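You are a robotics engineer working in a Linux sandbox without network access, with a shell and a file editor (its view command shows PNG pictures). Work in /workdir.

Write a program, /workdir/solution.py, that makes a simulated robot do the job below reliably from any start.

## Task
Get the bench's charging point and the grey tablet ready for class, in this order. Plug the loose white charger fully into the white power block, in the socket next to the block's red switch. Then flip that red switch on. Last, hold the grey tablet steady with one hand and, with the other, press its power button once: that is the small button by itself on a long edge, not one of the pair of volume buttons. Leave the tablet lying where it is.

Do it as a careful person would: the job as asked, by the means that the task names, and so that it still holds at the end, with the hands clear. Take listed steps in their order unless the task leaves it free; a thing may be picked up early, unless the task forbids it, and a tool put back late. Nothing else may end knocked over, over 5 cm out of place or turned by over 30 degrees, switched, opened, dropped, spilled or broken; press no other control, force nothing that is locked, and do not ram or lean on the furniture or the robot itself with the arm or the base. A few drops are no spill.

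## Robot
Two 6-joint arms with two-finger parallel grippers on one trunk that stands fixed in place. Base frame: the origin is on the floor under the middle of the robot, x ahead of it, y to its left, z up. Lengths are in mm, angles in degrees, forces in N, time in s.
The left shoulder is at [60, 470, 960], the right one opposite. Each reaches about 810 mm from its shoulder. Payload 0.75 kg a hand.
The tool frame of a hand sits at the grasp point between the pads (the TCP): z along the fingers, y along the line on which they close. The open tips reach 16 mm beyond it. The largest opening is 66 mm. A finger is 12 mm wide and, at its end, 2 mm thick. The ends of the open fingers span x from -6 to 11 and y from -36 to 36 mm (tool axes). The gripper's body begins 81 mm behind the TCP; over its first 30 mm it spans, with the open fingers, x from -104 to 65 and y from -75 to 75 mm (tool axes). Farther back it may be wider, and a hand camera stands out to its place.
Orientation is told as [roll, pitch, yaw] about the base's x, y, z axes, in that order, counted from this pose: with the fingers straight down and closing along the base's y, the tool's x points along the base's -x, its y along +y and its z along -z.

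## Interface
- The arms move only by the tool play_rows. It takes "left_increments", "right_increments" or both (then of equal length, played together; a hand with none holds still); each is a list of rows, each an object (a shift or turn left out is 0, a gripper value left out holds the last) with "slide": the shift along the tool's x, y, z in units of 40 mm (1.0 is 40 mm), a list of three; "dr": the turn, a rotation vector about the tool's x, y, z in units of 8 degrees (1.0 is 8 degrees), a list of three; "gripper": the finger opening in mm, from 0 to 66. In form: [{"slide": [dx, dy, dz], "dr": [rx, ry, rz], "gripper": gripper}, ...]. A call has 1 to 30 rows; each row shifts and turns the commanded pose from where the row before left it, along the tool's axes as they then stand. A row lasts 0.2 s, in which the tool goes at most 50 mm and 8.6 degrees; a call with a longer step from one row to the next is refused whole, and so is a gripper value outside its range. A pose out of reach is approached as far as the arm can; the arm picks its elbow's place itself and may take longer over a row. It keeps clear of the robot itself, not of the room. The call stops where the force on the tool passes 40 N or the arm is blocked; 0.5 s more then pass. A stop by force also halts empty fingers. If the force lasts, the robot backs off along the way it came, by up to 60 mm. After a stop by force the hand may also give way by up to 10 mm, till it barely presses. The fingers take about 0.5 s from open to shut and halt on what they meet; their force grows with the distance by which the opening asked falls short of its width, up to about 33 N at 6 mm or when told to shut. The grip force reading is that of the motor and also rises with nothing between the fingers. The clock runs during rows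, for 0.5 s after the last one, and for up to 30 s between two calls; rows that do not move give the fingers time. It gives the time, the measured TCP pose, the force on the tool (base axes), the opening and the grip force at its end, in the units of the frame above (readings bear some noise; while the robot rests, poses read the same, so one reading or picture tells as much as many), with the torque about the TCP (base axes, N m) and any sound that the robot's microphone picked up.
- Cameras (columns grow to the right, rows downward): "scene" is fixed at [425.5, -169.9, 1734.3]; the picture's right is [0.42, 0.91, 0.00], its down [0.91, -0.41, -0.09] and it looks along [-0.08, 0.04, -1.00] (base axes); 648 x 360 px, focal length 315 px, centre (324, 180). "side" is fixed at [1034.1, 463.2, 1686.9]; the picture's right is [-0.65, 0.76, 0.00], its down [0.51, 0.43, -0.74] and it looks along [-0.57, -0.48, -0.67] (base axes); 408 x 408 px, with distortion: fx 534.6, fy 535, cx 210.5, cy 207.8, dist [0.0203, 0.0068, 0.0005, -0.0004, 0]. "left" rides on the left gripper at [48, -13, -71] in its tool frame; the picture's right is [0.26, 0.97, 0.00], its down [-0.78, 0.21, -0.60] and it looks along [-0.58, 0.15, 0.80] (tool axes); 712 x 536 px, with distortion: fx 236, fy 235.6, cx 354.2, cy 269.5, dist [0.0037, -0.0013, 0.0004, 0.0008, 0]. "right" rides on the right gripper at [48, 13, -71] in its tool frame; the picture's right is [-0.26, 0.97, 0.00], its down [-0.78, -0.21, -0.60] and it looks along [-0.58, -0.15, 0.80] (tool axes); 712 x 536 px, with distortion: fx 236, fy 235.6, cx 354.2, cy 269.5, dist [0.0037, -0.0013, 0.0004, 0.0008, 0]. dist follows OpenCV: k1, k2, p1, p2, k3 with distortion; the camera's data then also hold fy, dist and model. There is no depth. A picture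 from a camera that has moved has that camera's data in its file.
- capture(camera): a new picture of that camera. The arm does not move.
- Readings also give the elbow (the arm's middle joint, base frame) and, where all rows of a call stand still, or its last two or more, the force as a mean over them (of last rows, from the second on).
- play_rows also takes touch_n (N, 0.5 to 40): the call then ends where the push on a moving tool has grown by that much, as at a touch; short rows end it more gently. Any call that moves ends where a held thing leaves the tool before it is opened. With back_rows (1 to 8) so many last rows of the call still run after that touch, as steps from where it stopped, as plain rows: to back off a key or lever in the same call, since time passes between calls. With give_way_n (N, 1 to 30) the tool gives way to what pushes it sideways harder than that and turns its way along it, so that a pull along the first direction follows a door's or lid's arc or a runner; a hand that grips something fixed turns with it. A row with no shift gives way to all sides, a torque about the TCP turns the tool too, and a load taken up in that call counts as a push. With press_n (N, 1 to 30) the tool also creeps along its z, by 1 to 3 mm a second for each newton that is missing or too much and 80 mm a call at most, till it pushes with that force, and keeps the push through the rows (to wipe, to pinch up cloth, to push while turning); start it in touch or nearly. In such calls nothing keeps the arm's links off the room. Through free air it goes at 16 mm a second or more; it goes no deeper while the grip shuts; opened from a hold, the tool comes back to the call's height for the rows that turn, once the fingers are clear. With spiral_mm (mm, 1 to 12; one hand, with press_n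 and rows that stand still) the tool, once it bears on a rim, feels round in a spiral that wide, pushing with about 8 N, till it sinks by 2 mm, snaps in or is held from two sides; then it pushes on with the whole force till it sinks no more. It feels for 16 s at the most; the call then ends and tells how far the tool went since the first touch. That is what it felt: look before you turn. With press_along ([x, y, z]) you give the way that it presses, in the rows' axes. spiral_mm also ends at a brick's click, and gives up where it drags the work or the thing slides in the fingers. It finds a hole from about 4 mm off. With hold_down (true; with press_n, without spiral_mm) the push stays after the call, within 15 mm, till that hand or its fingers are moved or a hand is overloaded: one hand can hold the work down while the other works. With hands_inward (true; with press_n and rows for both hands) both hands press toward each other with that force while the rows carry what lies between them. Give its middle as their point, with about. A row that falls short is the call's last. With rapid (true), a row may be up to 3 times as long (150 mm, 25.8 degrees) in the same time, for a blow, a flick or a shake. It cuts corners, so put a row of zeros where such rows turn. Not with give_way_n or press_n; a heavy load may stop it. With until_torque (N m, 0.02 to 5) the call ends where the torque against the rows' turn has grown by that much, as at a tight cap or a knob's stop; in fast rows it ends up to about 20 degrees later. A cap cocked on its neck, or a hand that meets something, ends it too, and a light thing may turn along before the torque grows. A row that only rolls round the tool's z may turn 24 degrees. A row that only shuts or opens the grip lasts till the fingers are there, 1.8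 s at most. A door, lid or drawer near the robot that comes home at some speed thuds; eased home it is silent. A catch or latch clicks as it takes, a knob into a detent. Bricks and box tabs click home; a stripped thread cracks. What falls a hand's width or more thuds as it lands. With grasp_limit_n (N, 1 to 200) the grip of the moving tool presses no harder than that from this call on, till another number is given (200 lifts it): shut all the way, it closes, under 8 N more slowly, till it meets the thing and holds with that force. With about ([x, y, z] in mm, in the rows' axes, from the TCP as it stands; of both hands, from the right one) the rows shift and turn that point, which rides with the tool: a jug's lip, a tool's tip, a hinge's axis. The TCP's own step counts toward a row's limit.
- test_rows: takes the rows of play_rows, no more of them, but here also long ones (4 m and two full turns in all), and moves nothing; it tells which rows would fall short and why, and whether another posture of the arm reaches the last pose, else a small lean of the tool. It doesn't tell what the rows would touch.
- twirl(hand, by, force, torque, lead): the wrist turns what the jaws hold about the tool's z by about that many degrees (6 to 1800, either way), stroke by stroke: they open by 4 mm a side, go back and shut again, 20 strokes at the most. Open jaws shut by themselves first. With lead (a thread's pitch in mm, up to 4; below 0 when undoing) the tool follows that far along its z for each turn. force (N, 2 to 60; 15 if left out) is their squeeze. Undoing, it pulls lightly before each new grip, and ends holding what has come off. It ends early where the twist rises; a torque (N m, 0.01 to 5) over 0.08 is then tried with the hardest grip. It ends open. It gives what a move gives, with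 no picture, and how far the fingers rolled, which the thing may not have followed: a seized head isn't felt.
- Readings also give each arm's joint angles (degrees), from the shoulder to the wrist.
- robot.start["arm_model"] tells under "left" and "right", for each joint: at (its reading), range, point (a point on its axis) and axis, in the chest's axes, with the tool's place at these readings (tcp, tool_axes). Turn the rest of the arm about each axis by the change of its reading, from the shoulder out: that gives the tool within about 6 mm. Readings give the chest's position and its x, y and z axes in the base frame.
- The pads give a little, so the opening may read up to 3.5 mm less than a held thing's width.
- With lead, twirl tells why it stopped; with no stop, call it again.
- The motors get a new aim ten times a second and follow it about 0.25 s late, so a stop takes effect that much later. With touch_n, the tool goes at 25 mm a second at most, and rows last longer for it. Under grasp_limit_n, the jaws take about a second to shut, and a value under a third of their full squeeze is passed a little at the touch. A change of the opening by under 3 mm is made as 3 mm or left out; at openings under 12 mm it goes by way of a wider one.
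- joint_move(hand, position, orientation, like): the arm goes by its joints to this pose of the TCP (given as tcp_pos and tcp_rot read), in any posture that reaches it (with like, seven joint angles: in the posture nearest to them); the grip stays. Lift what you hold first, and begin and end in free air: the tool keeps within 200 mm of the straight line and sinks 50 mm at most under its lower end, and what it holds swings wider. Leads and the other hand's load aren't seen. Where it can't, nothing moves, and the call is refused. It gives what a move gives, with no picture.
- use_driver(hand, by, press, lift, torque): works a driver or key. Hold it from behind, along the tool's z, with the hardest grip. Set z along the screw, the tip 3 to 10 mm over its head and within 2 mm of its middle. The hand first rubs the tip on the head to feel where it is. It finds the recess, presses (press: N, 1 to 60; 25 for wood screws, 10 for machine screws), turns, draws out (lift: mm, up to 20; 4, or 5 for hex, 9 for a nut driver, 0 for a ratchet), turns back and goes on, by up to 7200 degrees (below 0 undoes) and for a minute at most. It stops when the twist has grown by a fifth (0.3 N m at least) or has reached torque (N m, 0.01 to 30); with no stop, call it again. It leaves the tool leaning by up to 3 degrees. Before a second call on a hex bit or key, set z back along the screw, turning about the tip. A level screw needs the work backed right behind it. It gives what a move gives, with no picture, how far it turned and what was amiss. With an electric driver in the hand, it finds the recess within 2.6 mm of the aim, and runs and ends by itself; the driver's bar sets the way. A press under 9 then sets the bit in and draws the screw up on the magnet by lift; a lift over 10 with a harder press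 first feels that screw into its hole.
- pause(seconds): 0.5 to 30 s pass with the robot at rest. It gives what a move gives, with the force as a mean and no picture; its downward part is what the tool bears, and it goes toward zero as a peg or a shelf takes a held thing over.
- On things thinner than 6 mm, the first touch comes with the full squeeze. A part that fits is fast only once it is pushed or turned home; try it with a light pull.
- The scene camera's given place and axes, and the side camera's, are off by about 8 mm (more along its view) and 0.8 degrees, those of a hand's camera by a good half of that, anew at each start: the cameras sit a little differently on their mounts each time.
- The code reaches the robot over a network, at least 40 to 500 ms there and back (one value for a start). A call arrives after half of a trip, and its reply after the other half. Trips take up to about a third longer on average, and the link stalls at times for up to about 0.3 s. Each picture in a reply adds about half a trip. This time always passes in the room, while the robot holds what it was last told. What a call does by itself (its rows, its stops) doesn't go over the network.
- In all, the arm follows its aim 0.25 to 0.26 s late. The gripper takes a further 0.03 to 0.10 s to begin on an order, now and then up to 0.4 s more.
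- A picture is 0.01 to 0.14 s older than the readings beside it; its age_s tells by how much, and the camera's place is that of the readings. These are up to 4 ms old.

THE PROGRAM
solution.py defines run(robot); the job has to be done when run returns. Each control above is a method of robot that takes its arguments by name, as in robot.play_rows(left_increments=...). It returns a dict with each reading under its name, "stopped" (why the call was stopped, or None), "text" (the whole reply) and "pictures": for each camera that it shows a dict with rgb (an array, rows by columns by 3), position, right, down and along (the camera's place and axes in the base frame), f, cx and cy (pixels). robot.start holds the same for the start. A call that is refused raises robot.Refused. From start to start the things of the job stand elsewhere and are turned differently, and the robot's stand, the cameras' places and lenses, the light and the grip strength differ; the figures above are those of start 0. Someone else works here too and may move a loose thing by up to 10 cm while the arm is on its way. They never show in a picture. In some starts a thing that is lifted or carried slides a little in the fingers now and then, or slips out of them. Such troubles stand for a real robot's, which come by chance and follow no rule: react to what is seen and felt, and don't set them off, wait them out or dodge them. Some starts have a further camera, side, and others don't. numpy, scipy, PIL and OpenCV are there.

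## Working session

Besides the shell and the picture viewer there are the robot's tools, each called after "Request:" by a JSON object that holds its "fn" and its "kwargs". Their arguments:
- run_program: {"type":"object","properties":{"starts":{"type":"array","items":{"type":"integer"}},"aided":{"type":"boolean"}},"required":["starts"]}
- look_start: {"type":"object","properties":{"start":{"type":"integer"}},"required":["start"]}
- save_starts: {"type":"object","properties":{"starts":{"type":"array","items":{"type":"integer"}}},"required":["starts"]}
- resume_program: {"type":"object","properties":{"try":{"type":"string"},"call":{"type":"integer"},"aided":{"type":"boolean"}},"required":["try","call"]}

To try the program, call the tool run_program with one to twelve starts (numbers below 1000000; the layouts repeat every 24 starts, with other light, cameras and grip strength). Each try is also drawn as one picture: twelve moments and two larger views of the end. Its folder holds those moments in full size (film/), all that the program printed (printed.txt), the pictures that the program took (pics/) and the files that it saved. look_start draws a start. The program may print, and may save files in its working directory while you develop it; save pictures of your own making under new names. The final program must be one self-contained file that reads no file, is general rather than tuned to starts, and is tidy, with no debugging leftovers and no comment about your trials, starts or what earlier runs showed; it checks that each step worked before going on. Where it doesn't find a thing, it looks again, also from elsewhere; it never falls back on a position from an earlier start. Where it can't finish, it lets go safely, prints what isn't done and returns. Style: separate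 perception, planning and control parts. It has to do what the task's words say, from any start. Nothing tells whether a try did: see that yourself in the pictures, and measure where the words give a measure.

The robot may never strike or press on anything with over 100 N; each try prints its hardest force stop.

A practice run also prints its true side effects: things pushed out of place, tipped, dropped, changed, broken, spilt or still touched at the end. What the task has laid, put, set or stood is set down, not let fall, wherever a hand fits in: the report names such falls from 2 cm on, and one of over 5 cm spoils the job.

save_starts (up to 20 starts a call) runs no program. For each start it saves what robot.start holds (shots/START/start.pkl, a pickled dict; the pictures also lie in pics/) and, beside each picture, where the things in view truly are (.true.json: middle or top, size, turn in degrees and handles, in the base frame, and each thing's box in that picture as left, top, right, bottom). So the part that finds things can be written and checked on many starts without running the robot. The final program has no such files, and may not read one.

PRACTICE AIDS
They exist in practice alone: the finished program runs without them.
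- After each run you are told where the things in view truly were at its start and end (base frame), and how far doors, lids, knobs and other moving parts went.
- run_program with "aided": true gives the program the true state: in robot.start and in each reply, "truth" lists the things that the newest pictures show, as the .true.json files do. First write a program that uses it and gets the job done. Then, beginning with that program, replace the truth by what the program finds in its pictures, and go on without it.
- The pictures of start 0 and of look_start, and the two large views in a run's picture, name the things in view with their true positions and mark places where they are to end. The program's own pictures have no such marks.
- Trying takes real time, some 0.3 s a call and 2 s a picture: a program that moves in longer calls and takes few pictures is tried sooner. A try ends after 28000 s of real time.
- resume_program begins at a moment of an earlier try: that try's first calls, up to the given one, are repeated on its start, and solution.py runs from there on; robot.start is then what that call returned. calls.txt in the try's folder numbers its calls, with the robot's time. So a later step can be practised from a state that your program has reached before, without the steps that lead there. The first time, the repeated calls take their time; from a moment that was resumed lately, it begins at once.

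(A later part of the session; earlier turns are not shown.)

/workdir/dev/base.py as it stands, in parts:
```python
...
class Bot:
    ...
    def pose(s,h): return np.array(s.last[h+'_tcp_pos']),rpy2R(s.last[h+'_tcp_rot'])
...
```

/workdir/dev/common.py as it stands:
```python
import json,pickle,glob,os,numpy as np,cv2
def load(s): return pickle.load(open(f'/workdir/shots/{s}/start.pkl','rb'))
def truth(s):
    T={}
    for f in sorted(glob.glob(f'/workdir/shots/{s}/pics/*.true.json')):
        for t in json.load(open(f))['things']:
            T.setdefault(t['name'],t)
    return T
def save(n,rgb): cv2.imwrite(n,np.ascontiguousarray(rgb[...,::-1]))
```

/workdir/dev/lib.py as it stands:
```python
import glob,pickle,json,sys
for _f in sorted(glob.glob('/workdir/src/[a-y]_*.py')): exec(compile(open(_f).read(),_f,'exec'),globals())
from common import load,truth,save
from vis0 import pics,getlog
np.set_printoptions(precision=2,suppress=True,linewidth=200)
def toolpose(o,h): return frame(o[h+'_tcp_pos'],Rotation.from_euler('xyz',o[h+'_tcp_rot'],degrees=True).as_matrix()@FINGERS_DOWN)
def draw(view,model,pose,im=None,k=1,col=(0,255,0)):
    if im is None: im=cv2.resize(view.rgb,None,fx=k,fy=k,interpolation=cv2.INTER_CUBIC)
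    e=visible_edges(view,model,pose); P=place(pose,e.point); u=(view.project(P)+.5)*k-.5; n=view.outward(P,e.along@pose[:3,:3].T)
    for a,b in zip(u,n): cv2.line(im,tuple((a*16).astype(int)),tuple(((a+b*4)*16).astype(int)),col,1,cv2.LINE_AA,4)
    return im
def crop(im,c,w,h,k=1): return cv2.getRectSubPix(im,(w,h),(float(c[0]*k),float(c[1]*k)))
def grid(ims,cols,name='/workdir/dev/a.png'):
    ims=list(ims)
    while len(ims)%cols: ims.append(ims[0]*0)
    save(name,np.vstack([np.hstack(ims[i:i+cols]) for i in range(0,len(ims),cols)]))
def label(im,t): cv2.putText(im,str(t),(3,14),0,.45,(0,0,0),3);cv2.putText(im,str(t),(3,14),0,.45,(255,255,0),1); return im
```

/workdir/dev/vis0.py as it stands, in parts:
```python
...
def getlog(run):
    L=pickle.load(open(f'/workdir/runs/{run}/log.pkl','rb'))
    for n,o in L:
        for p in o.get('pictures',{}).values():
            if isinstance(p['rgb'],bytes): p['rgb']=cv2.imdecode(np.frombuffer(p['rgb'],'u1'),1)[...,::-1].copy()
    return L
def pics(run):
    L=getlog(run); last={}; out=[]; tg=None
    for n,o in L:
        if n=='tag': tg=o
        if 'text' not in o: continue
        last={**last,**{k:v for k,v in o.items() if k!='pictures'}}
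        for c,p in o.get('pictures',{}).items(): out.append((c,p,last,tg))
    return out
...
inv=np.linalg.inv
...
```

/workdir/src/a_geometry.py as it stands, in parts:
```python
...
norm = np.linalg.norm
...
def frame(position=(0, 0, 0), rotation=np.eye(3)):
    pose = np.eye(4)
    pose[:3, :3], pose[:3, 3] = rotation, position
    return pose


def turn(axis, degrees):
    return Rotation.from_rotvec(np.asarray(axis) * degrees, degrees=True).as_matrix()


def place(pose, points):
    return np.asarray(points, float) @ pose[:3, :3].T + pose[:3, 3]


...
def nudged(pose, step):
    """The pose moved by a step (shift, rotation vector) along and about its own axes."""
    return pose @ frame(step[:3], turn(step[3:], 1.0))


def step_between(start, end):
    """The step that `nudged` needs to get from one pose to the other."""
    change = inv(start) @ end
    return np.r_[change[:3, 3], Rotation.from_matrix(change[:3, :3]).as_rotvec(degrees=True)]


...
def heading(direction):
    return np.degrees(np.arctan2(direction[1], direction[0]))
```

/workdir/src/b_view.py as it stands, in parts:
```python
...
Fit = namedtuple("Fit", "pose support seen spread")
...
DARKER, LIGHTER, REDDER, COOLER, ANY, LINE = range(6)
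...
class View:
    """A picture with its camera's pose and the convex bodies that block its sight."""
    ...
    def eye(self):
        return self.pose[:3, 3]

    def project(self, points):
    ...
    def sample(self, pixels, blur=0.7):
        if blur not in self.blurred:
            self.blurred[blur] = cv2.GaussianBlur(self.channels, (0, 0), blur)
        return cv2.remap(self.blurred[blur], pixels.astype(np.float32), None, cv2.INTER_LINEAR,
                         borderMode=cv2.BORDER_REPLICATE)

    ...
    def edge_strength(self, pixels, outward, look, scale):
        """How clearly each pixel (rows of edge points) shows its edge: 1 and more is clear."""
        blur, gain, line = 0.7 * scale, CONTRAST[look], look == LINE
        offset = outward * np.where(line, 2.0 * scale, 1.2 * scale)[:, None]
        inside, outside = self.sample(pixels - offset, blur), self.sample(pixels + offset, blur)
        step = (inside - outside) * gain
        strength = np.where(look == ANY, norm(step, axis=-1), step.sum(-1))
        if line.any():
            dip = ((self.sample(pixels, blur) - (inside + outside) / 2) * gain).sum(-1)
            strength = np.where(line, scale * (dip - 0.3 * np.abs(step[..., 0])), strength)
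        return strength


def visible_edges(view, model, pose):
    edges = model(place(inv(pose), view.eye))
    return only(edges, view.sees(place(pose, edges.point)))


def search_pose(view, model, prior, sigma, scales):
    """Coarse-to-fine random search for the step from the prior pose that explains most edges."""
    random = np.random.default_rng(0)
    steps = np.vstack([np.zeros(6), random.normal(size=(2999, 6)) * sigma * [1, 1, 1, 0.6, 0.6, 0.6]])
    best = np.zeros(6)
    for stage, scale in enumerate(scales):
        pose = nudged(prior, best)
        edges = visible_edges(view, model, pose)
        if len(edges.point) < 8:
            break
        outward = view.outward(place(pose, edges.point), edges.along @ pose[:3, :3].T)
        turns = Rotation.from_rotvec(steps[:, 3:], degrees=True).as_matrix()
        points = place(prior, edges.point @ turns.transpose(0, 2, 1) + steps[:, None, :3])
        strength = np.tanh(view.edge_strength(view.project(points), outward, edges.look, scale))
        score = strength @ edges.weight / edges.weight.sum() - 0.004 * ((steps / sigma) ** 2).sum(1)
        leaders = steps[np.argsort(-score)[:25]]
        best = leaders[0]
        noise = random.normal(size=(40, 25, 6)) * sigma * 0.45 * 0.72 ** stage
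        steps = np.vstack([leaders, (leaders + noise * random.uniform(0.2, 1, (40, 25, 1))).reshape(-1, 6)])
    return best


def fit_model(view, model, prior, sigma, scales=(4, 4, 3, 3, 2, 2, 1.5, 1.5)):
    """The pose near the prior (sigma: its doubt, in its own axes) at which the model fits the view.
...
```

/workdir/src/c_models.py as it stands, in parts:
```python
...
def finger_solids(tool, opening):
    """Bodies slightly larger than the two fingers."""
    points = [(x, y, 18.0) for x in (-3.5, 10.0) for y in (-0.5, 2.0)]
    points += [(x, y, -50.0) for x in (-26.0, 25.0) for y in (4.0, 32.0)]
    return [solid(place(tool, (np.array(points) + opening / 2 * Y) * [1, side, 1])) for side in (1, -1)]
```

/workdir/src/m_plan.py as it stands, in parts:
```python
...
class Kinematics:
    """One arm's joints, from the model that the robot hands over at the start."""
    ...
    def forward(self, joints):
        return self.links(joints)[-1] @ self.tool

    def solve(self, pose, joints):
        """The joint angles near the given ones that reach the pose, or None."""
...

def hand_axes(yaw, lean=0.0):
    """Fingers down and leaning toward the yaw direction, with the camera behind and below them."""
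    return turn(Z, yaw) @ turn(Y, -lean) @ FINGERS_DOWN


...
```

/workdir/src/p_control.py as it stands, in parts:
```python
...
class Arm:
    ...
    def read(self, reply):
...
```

View /workdir/dev/a.png

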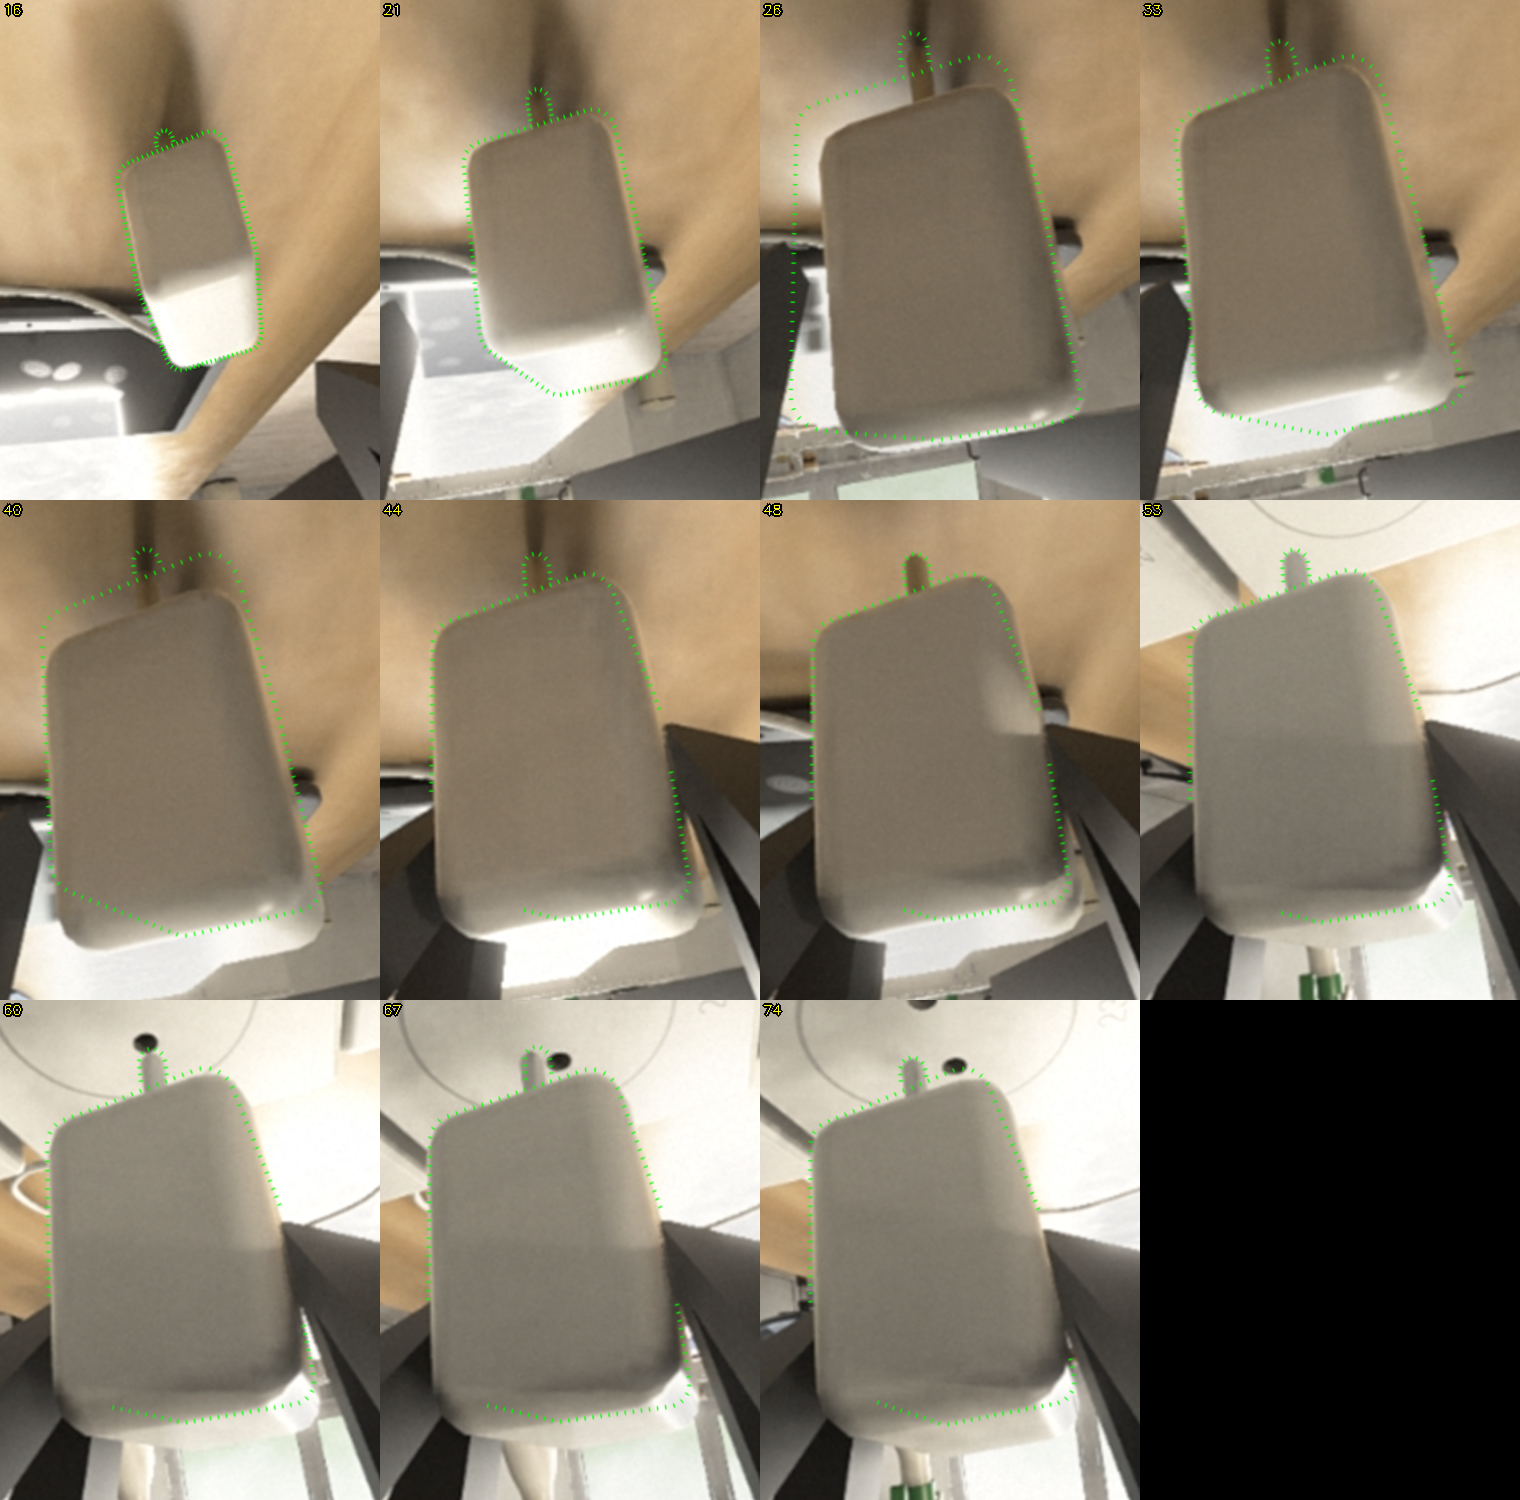

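```bash
cd /workdir/dev; cat > t4.py <<'E'
from lib import *
from scipy.optimize import least_squares
runs=sorted(r.split('/')[-1] for r in glob.glob('/workdir/runs/00[78]_*'))
D={}
for run in runs:
    L=getlog(run); tags={o['name']:o for n,o in L if n=='tag'}
    T=tags['truth']; mount=tags['mount']['mount']; stated=tags['mount']['stated']; K=Kinematics(L[0][1],'right')
    obs=[]
    for c,p,o,tg in pics(run):
        if c!='right' or tg is None: continue
        v=View(p); tool=v.pose@inv(stated); v.pose=tool@mount; v.blockers=finger_solids(tool,o['right_width'])
        if tg['name']=='blk': prior=frame(T['so']); m=block_model
        elif tg['name'] in('chtop','chlean'): prior=frame(T['ch'],turn(Z,T['yaw'])); m=charger_model
        else: continue
        f=fit_model(v,m,prior,[12,12,10,4,4,4])
        q=K.solve(tool,np.array(o['right_joint angles'])[K.JOINTS])
        obs.append((tg['name'],q,inv(tool)@f.pose,prior,f.spread,f.support))
    D[run]=(K,obs)
    if len(obs)<6: continue
    def res(x,raw=False):
        r=[step_between(pr,K.forward(q+x[:6])@rel)/(1 if raw else np.hypot(sp,[1,1,1,.3,.3,.3])) for _,q,rel,pr,sp,su in obs]
        return np.array(r) if raw else np.r_[np.concatenate(r),x/3]
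    s=least_squares(res,np.zeros(6)); print(run,s.x); 
    for o,r in zip(obs,res(s.x,True)): print('  ',o[0].ljust(6),round(o[5],2),r,o[1].round())
E
python3 t4.py
```

```text
007_start1 [ 0.03 -0.26  0.57  0.04 -0.49  0.33]
   blk    0.92 [-0.95 -0.28  1.05 -0.64  0.51  0.16] [20. 35. 72. -0. 64.  0.]
   blk    0.93 [-0.36 -0.12  0.1  -0.45  0.27  0.1 ] [20. 35. 72. -0. 64.  0.]
   blk    0.95 [ 0.18  0.08 -0.88  0.16 -0.25 -0.15] [16. 37. 82.  3. 36. -6.]
   blk    0.97 [ 0.95  0.93  0.32 -0.32  0.38 -0.09] [  4.  56.  51.  37.  74. -96.]
   chtop  0.9 [-0.76  1.05 -0.57 -1.56  0.42  0.54] [61. 31. 84. -1. 64.  1.]
   chlean 0.94 [-0.02 -0.38 -0.12  0.12  0.66 -0.08] [  55.   57.   43.   10.  102. -155.]
   chlean 0.92 [ 0.07 -0.3   0.35  0.    0.51 -0.06] [  55.   57.   50.   10.   96. -156.]
008_start19 [ 0.79  0.29 -0.79 -2.57  1.5   2.47]
   blk    0.9 [ 0.89 -0.21 -1.75  0.25 -0.78  0.17] [25. 39. 65. -1. 67.  5.]
   blk    0.9 [-0.72 -0.57  0.12 -0.   -0.32  0.17] [25. 39. 65. -1. 67.  5.]
   blk    0.88 [ 1.38 -0.82 -0.6   0.14 -0.68 -0.34] [22. 40. 77. -1. 38.  3.]
   blk    0.8 [-2.14 -1.51  3.01 -0.04 -0.25  0.26] [  9.  57.  48.  37.  72. -92.]
   chtop  0.88 [-0.29  1.39 -1.55 -2.7  -4.67  0.3 ] [55. 36. 75.  0. 68. -5.]
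   chlean 0.92 [ 0.1   1.18 -1.18 -0.29  1.28 -0.29] [ 56.  21. 110.  -3.  24.   5.]
   chlean 0.9 [ 0.45  0.52 -1.64 -0.18  0.26 -0.75] [ 55.  26. 109.  -3.  20.   5.]
008_start2 [-1.23  0.24 -0.49  2.23  1.37 -2.31]
   blk    0.96 [-2.53 -1.28  4.07  0.63  0.62 -0.08] [20. 35. 72.  0. 64. -0.]
   blk    0.96 [-2.52 -1.28  3.74 -0.38  0.28 -0.08] [20. 35. 72.  0. 65. -0.]
   blk    0.97 [-0.11 -2.08 -0.57 -0.13 -0.72 -0.1 ] [16. 37. 83.  3. 36. -6.]
   blk    0.94 [-1.93 -3.9  -0.83 -0.46 -0.72 -0.19] [  4.  55.  51.  37.  74. -97.]
   chtop  0.86 [ 4.33 -2.23 -2.03 -0.54 -0.65 -0.31] [ 57.  18. 106.  -0.  55.  -3.]
   chlean 0.86 [ 4.33 -0.99 -3.63 -0.36  2.11 -0.64] [  33.   24.  112.   43.   57. -125.]
   chlean 0.86 [ 4.29 -0.97 -2.55 -0.67  2.23 -0.43] [  35.   28.  113.   46.   54. -128.]
008_start3 [ 1.01 -0.45  0.56 -2.09 -1.07  2.05]
   blk    0.9 [ 0.51  0.52 -0.19  0.36 -0.29  0.25] [27. 29. 82. -2. 61.  8.]
   blk    0.92 [-1.53  0.11  3.02  0.08  0.61  0.35] [27. 29. 82. -2. 61.  8.]
   blk    0.95 [ 1.79  1.11 -1.88  0.74 -0.69  0.01] [24. 32. 92. -3. 31.  5.]
   blk    0.94 [ 0.5   1.    0.94 -0.08  0.21  0.11] [ 10.  46.  70.  39.  63. -98.]
   chtop  0.91 [ 1.28 -0.82 -4.42 -2.15 -3.13 -0.96] [58. 45. 59. -0. 76. -2.]
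   chlean 0.95 [-0.64 -1.44  0.16  0.7  -0.08 -0.09] [ 69.  37.  82. -28.  54.  82.]
   chlean 0.87 [-0.68 -1.13  0.63  0.57  0.52 -0.25] [ 68.  40.  82. -30.  51.  83.]
008_start6 [ 1.55 -0.42  0.73 -3.58 -2.    1.5 ]
   blk    0.91 [ 2.33  1.18 -2.6   0.73  0.12  0.05] [28. 30. 81. -2. 61.  8.]
   blk    0.9 [ 1.94  1.03 -2.36  0.42  0.15  0.09] [28. 30. 81. -2. 61.  8.]
   blk    0.87 [ 3.62  1.1  -2.29  0.84 -0.11 -0.16] [24. 33. 91. -3. 32.  6.]
   blk    0.85 [ 1.41  1.24  0.4   0.02  0.38 -0.33] [ 10.  45.  71.  39.  63. -98.]
   chtop  0.92 [-0.07  1.83 -0.68  0.92 -0.08  0.25] [ 65.  21. 103.  -0.  56.   5.]
   chlean 0.85 [-1.61  2.95  2.84  0.09  0.09  0.33] [  43.   27.  106.   40.   62. -126.]
   chlean 0.85 [-1.22  2.43  2.86  0.02 -0.54  0.46] [  44.   31.  105.   41.   59. -127.]
```

```bash
cd /workdir; python3 - <<'E'
s=open('src/b_view.py').read()
s=s.replace('''        strength = np.where(look == ANY, norm(step, axis=-1), step.sum(-1))
''','''        strength = step.sum(-1)
        if (look == ANY).any():
            shading = (self.sample(pixels - 3 * offset, blur) - self.sample(pixels + 3 * offset, blur)) * gain
            size = np.sqrt((step * step).sum(-1)) + 1e-6
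            sharp = np.clip(1.5 * size - 0.5 * (shading * step).sum(-1) / size, 0, size)
            strength = np.where(look == ANY, sharp, strength)
''')
open('src/b_view.py','w').write(s)
s=open('src/m_plan.py').read()
s=s.replace('''def hand_axes(''','''class JointOffsets:
    """How far the joints truly stand from their readings, learnt from things that are seen to stand level."""

    def __init__(self, kinematics):
        self.kinematics = kinematics
        self.values = np.zeros(6)
        self.doubt = np.diag(np.array([1.0, 0.5, 0.8, 3.0, 2.0, 2.5]) ** 2)

    def learn(self, readings, relative, spread, height):
        """Take in the pose of a level thing relative to the tool, with its spread and its known height."""
        def miss(values):
            pose = self.kinematics.forward(readings + values) @ relative
            return np.r_[np.degrees(pose[2, :2]), pose[2, 3] - height]

        error = miss(self.values)
        slopes = np.column_stack([(miss(self.values + 0.01 * axis) - error) / 0.01 for axis in np.eye(6)])
        noise = np.diag((1.5 * spread[[4, 3, 2]]) ** 2 + np.array([0.5, 0.5, 5.0]) ** 2)
        gain = self.doubt @ slopes.T @ inv(slopes @ self.doubt @ slopes.T + noise)
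        self.values = self.values - gain @ error
        self.doubt = self.doubt - gain @ slopes @ self.doubt


def hand_axes(''')
open('src/m_plan.py','w').write(s)
s=open('src/a_geometry.py').read()
s+='''

def levelled(pose):
    return frame(pose[:3, 3], turn(Z, heading(pose[:3, 0])))
'''
open('src/a_geometry.py','w').write(s)
E
cd dev; cat > t3.py <<'E'
from lib import *
import time
run=sys.argv[1]
L=getlog(run); tags={o['name']:o for n,o in L if n=='tag'}
mount=tags['mount']['mount']; stated=tags['mount']['stated']; K=Kinematics(L[0][1],'right'); J=JointOffsets(K)
ims=[];C=None;H=None;w=66;k=0;B=None
for i,(n,o) in enumerate(L):
    w=o.get('right_width',w)
    if 'right_joint angles' in o: q=np.array(o['right_joint angles'])[K.JOINTS]
    if n=='capture' and i+1<len(L) and L[i+1][0]=='tag' and L[i+1][1]['name']=='fit':
        t=L[i+1][1]
        v=View(o['pictures']['right']); q=K.solve(v.pose@inv(stated),q); tool=K.forward(q+J.values); v.pose=tool@mount;v.blockers=finger_solids(tool,w)
        t0=time.time()
        if t.get('what')=='blk':
            f=fit_model(v,block_model,t['pose'],[5,5,5,3,3,3]); J.learn(q,inv(tool)@f.pose,f.spread,756); print(J.values); B=K.forward(q+J.values)@inv(tool)@f.pose;continue
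        if C is None: C=levelled(tool@inv(t['tool'])@t['pose'])
        k+=1
        if w<40:
            if H is None: H=H0=frame([inv(tool)[0]@C[:,3],0,inv(tool)[2]@C[:,3]],turn(Y,step_between(np.eye(4),frame([0,0,0],turn(X,180))@inv(tool)@C)[4]*-1)@turn(X,180)); print(step_between(inv(tool)@C,H))
            C0=tool@H0; sg=[1.5,1,1.5,1.5,1.5,1.5]
        else: C0=levelled(C); sg=[8,8,5,2,2,4] if k<3 else [3,3,3,1,1,2]
        f=fit_model(v,charger_model,C0,sg,scales=(5,4,3,3,2,2,1.5)); P=C=f.pose
        if k<3: J.learn(q,inv(tool)@f.pose,f.spread,746); C=K.forward(q+J.values)@inv(tool)@P; print(J.values)
        print(i,round(f.support,2),step_between(C0,P),f.spread, place(inv(tool)@P,[0,0,0]) if w<40 else '',round(time.time()-t0,2))
        ims.append(label(crop(draw(v,charger_model,P,k=2),v.project(place(P,[0,0,-5])),380,500,2),i))
grid(ims[:12],4)
E
python3 t3.py 009_start0
```

```text
[ 0.   -0.15 -0.19  4.    0.44  0.47]
[ 0.   -0.21 -0.3   5.02  0.03  0.05]
11 0.84 [ 0.16 -0.35  1.42 -0.38 -2.42  0.46] [0.22 0.36 1.38 0.67 0.84 0.6 ]  0.17
[ 0.   -0.2  -0.3   5.   -0.01 -0.59]
16 0.87 [-1.69  0.05  2.3  -0.52  0.32  1.26] [0.42 0.12 0.46 0.3  1.11 0.47]  0.18
21 0.69 [ 0.56 -0.47  0.89  0.12  1.05 -1.38] [0.32 0.12 0.22 0.26 0.43 0.37]  0.2
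26 0.83 [-2.03  0.51 -0.51 -0.18 -0.57  1.41] [0.19 0.09 0.15 0.25 0.49 0.31]  0.18
33 0.66 [-0.47  0.22 -1.34 -0.48 -0.04  0.46] [0.21 0.1  0.19 0.26 0.42 0.35]  0.18
40 0.63 [ 0.27 -0.39 -0.05 -0.32  0.28  0.13] [0.19 0.09 0.17 0.26 0.42 0.31]  0.19
[ 0.16  1.6  -0.01 -0.25  0.03 -5.54]
44 0.62 [1.49 0.53 1.36 0.09 2.72 2.84] [0.18 0.09 0.12 0.25 0.39 0.41] [ 3.38 -0.53  7.12] 0.18
48 0.68 [ 3.11  0.24  1.61 -0.1   1.09  0.32] [0.13 0.12 0.15 0.18 0.39 0.47] [ 4.58 -0.24  5.99] 0.17
53 0.63 [ 0.44  1.34 -1.4  -1.05  0.11  1.08] [0.49 0.16 0.55 0.34 0.47 0.63] [ 4.09 -1.34  9.99] 0.17
60 0.49 [-0.16  0.44 -2.14 -1.02 -3.49  2.6 ] [0.28 0.14 0.3  0.4  0.51 0.48] [ 4.03 -0.44 10.94] 0.16
67 0.64 [-1.9   1.73 -4.01 -1.23 -0.69  2.37] [0.22 0.11 0.24 0.28 0.51 0.43] [ 3.66 -1.73 13.46] 0.17
74 0.67 [2.1  0.16 1.17 0.05 1.39 0.86] [0.15 0.12 0.1  0.17 0.36 0.44] [ 3.99 -0.16  6.93] 0.18
```

View /workdir/dev/a.png

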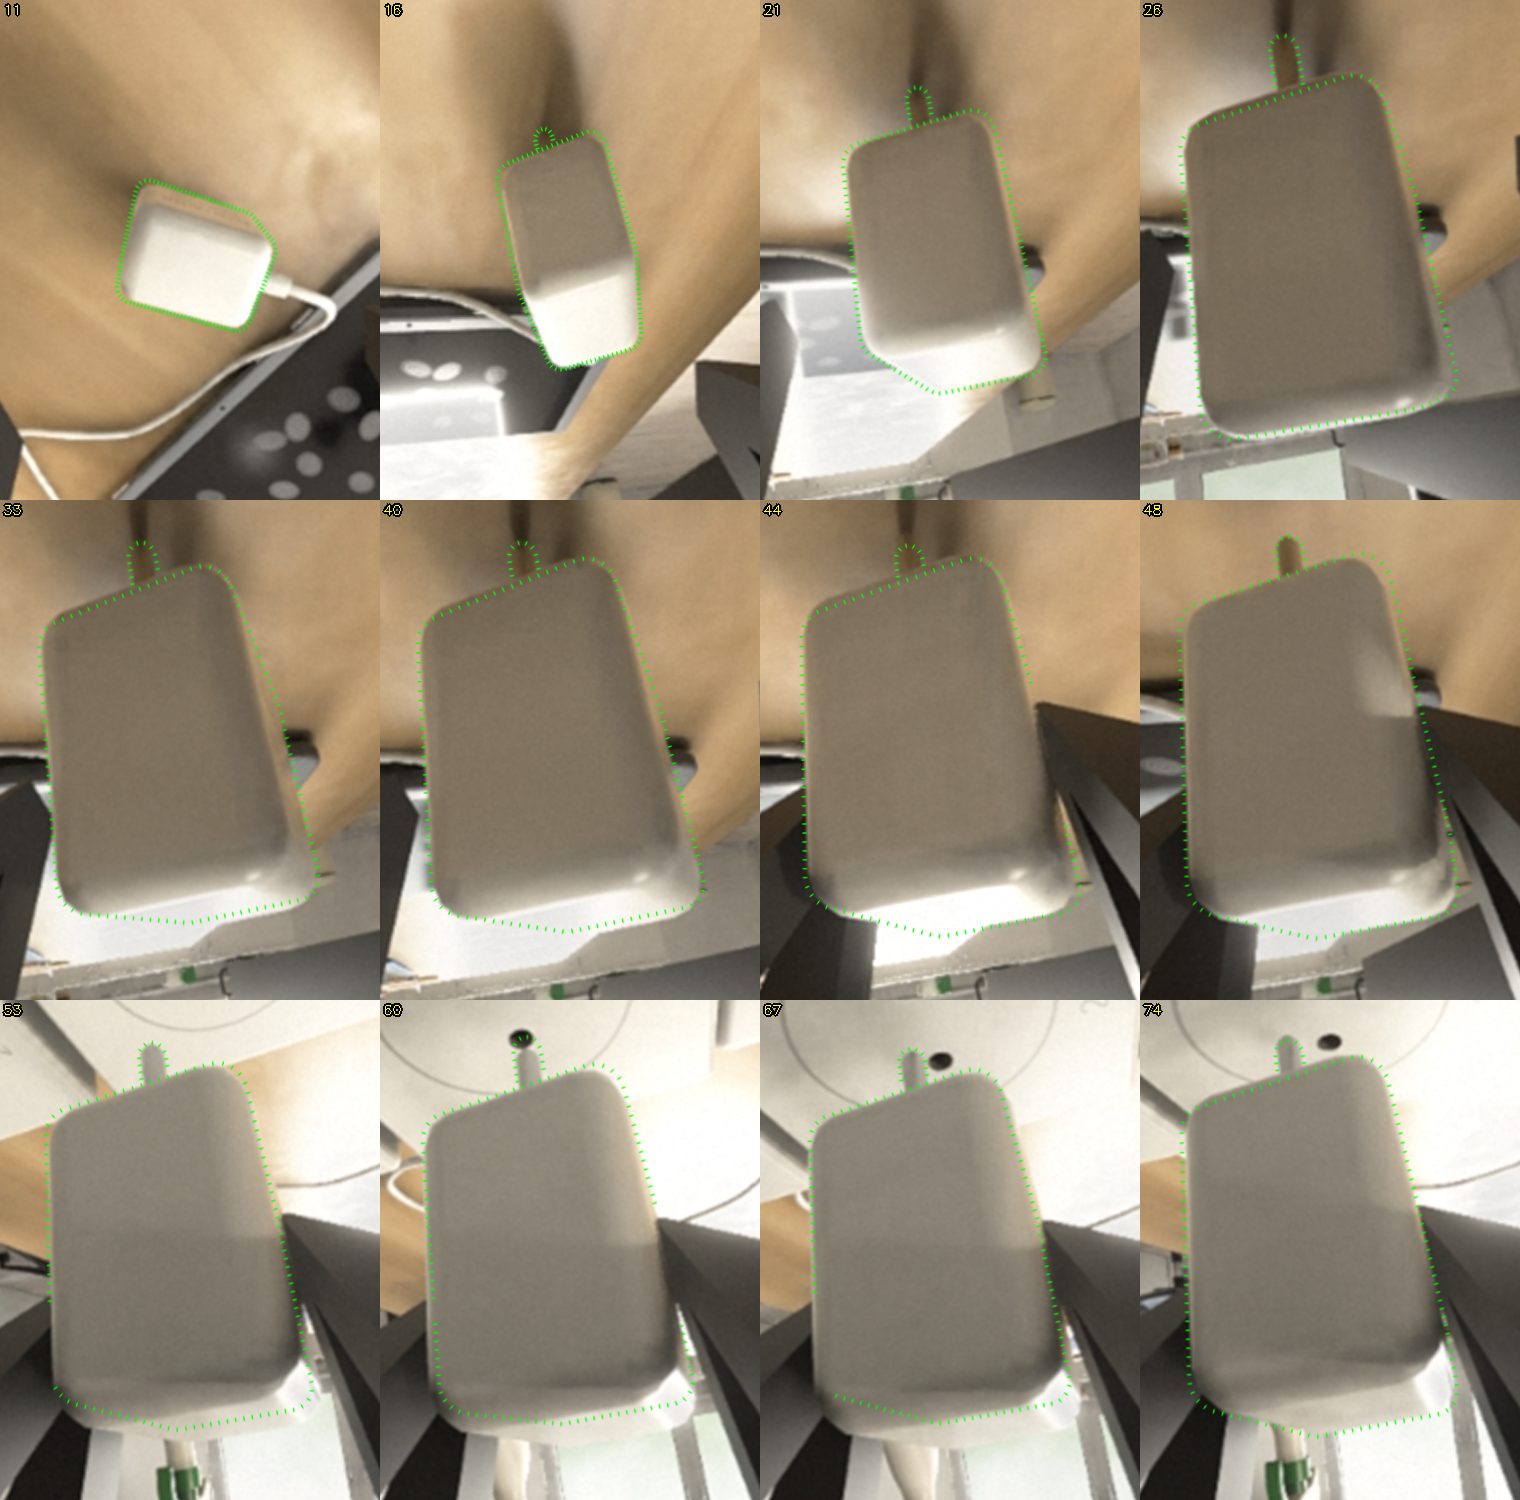

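```bash
cd /workdir; python3 - <<'E'
s=open('src/b_view.py').read()
a=s.index('def search_pose')
s=s[:a]+'''def edge_slopes(view, edges, prior, step):
    """The edges' pixels and normals at a step from the prior, and how they move with that step."""
    pose = nudged(prior, step)
    points = place(pose, edges.point)
    pixels, outward = view.project(points), view.outward(points, edges.along @ pose[:3, :3].T)
    moved = view.project(np.array([place(nudged(prior, step + 0.01 * axis), edges.point) for axis in np.eye(6)]))
    return pixels, outward, ((moved - pixels) * outward).sum(-1).T / 0.01


def rate_steps(view, edges, outward, prior, steps, sigma, scale):
    """How well each step from the prior explains the picture, less a price for straying."""
    turns = Rotation.from_rotvec(steps[:, 3:], degrees=True).as_matrix()
    points = place(prior, edges.point @ turns.transpose(0, 2, 1) + steps[:, None, :3])
    strength = np.tanh(view.edge_strength(view.project(points), outward, edges.look, scale))
    return strength @ edges.weight / edges.weight.sum() - 0.004 * ((steps / sigma) ** 2).sum(1)


def search_steps(view, model, prior, sigma, scales):
    """Coarse-to-fine random search; gives a few distinct steps from the prior that explain many edges."""
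    random = np.random.default_rng(0)
    steps = np.vstack([np.zeros(6), random.normal(size=(2499, 6)) * sigma * [1, 1, 1, 0.7, 0.7, 0.7]])
    leaders = steps[:1]
    for scale in scales:
        edges = visible_edges(view, model, nudged(prior, leaders[0]))
        if len(edges.point) < 8:
            break
        _, outward, slopes = edge_slopes(view, edges, prior, leaders[0])
        steps = steps[np.argsort(-rate_steps(view, edges, outward, prior, steps, sigma, scale))]
        metric = slopes.T @ slopes / len(slopes) / scale ** 2
        leaders = []
        while len(leaders) < 16 and len(steps):
            leaders.append(steps[0])
            steps = steps[np.einsum("ni,ij,nj->n", steps - steps[0], metric, steps - steps[0]) > 0.4]
        leaders = np.array(leaders)
        shape = np.linalg.cholesky(inv(3 * metric + np.diag((0.6 * sigma) ** -2.0)))
        noise = random.normal(size=(60, len(leaders), 6)) @ shape.T * random.uniform(0.3, 1.5, (60, 1, 1))
        steps = np.vstack([leaders, (leaders + noise).reshape(-1, 6)])
    return leaders[:4]


def refine_step(view, model, prior, sigma, step):
    """Pull the model onto the nearest edges; gives the fit and its rating."""
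    for reach in (4, 3, 2, 2, 1.5):
        edges = visible_edges(view, model, nudged(prior, step))
        if len(edges.point) < 8:
            return Fit(prior, 0.0, 0, sigma), -1.0
        pixels, outward, slopes = edge_slopes(view, edges, prior, step)
        offsets = np.arange(-reach - 1, reach + 1.01, 0.2)
        strength = view.edge_strength(pixels + offsets[:, None, None] * outward, outward, edges.look, 1.0)
        peak = (strength[1:-1] >= strength[:-2]) & (strength[1:-1] >= strength[2:])
        merit = np.where(peak, np.tanh(strength[1:-1] / 2), 0) * np.exp(-(offsets[1:-1, None] / reach) ** 2)
        pick = merit.argmax(0) + 1
        miss = offsets[pick]
        clear = np.clip(strength[pick, np.arange(len(pick))] * 2 - 0.3, 0, 1) * (merit.max(0) > 0)
        change = np.zeros(6)
        for tolerance in (reach, reach / 2, reach / 3, reach / 3):
            weight = edges.weight * clear / (1 + ((miss - slopes @ change) / tolerance) ** 2) ** 2
            knowledge = slopes.T @ (slopes * weight[:, None]) + np.diag(sigma ** -2.0)
            change = np.linalg.solve(knowledge, slopes.T @ (weight * miss) - step / sigma ** 2)
        step = step + change
    support = float(clear * (np.abs(miss - slopes @ change) < 1.2) @ edges.weight / edges.weight.sum())
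    fit = Fit(nudged(prior, step), support, len(miss), np.sqrt(np.diag(inv(knowledge))))
    return fit, support - 0.004 * ((step / sigma) ** 2).sum()


def fit_model(view, model, prior, sigma, scales=(5, 4, 3, 2, 1.5, 1.5)):
    """The pose near the prior (sigma: its doubt, in its own axes) at which the model fits the view.

    The model gives its edges for an eye point in its own frame.
    """
    sigma = np.asarray(sigma, float)
    starts = [np.zeros(6), *search_steps(view, model, prior, sigma, scales)]
    return max((refine_step(view, model, prior, sigma, step) for step in starts), key=lambda pair: pair[1])[0]
'''
open('src/b_view.py','w').write(s)
E
cd dev; sed -i 's/,scales=(5,4,3,3,2,2,1.5)//' t3.py; python3 t3.py 009_start0; python3 t4.py | grep -v blk | cut -c1-60
```

```text
[ 0.   -0.15 -0.19  3.98  0.47  0.47]
[ 0.   -0.2  -0.29  5.03  0.05  0.02]
11 0.84 [ 0.23 -0.5   1.89 -0.26 -2.21  0.72] [0.19 0.34 1.27 0.64 0.75 0.61]  0.19
[ 0.   -0.2  -0.26  4.93 -0.03 -0.56]
16 0.89 [-1.59  0.25  2.2  -0.49  0.52  0.96] [0.42 0.12 0.44 0.29 0.81 0.47]  0.2
21 0.74 [-2.33  0.25  0.1  -0.12  0.96  0.4 ] [0.3  0.1  0.21 0.27 0.57 0.35]  0.2
26 0.83 [ 0.5  -0.1   0.03 -0.27 -0.73 -0.23] [0.19 0.09 0.15 0.26 0.5  0.31]  0.2
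33 0.66 [-0.53  0.28 -2.89 -0.14  0.75  0.78] [0.24 0.11 0.25 0.28 0.45 0.38]  0.2
40 0.66 [ 0.44 -0.47  1.44 -0.31  0.08 -0.36] [0.19 0.09 0.17 0.24 0.35 0.32]  0.2
[ 0.15  1.62 -0.01 -0.3   0.03 -5.46]
44 0.63 [1.39 0.56 1.42 0.12 2.9  2.81] [0.17 0.09 0.12 0.24 0.39 0.42] [ 3.37 -0.56  7.16] 0.2
48 0.72 [ 3.16  0.16  1.78 -0.01  1.32  0.49] [0.13 0.12 0.15 0.19 0.4  0.44] [ 4.61 -0.16  5.86] 0.19
53 0.67 [ 3.03  0.04  1.55 -0.05  1.01  1.38] [0.14 0.12 0.17 0.18 0.4  0.44] [ 4.64 -0.04  6.12] 0.2
60 0.67 [ 2.64  0.28  1.15 -0.18  0.98  1.05] [0.12 0.1  0.12 0.15 0.37 0.37] [ 4.55 -0.28  6.67] 0.2
67 0.62 [ 2.64  0.3   1.13 -0.17  1.    0.83] [0.12 0.1  0.13 0.18 0.34 0.36] [ 4.56 -0.3   6.69] 0.19
74 0.7 [1.89 0.34 1.14 0.11 1.84 0.23] [0.15 0.13 0.1  0.18 0.37 0.47] [ 3.94 -0.34  7.11] 0.2
007_start1 [ 0.04 -0.29  0.57  0.02 -0.44  0.32]
   chtop  0.94 [-0.63  1.2  -0.71 -1.5  -0.15  0.71] [61. 31
   chlean 0.95 [ 0.09 -0.3   0.22 -0.05  0.87 -0.05] [  55. 
   chlean 0.93 [ 0.21 -0.21  0.63  0.04  0.69 -0.01] [  55. 
008_start19 [ 0.81  0.29 -0.78 -2.65  1.43  2.51]
   chtop  0.88 [-1.33  1.75 -0.46 -0.62 -0.42  0.31] [55. 36
   chlean 0.91 [-0.09  1.22 -0.66 -0.22  0.97 -0.27] [ 56.  
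   chlean 0.88 [ 0.55  0.61 -1.43 -0.21  0.22 -0.55] [ 55.  
008_start2 [-1.22  0.17 -0.47  2.22  1.49 -2.36]
   chtop  0.87 [ 4.18 -1.51 -0.74 -0.77 -1.37 -0.21] [ 57.  
   chlean 0.85 [ 4.   -0.52 -2.85 -0.33  1.02 -0.4 ] [  33. 
   chlean 0.86 [ 4.54 -0.63 -1.97 -0.71  1.99 -0.3 ] [  35. 
008_start3 [ 1.06 -0.49  0.63 -2.25 -1.11  2.16]
   chtop  0.96 [-0.49 -1.67 -0.93 -0.98  1.   -0.25] [58. 45
   chlean 0.94 [-0.56 -1.33  0.57  0.64 -0.19 -0.08] [ 69.  
   chlean 0.91 [-0.64 -1.01  0.96  0.61  0.99 -0.2 ] [ 68.  
008_start6 [ 1.56 -0.39  0.68 -3.61 -1.96  1.52]
   chtop  0.92 [ 0.12  1.82 -0.49  0.86 -1.    0.37] [ 65.  
   chlean 0.84 [-1.77  3.    2.95  0.16  0.28  0.33] [  43. 
   chlean 0.88 [-1.21  2.43  2.88  0.05 -0.45  0.41] [  44. 
```

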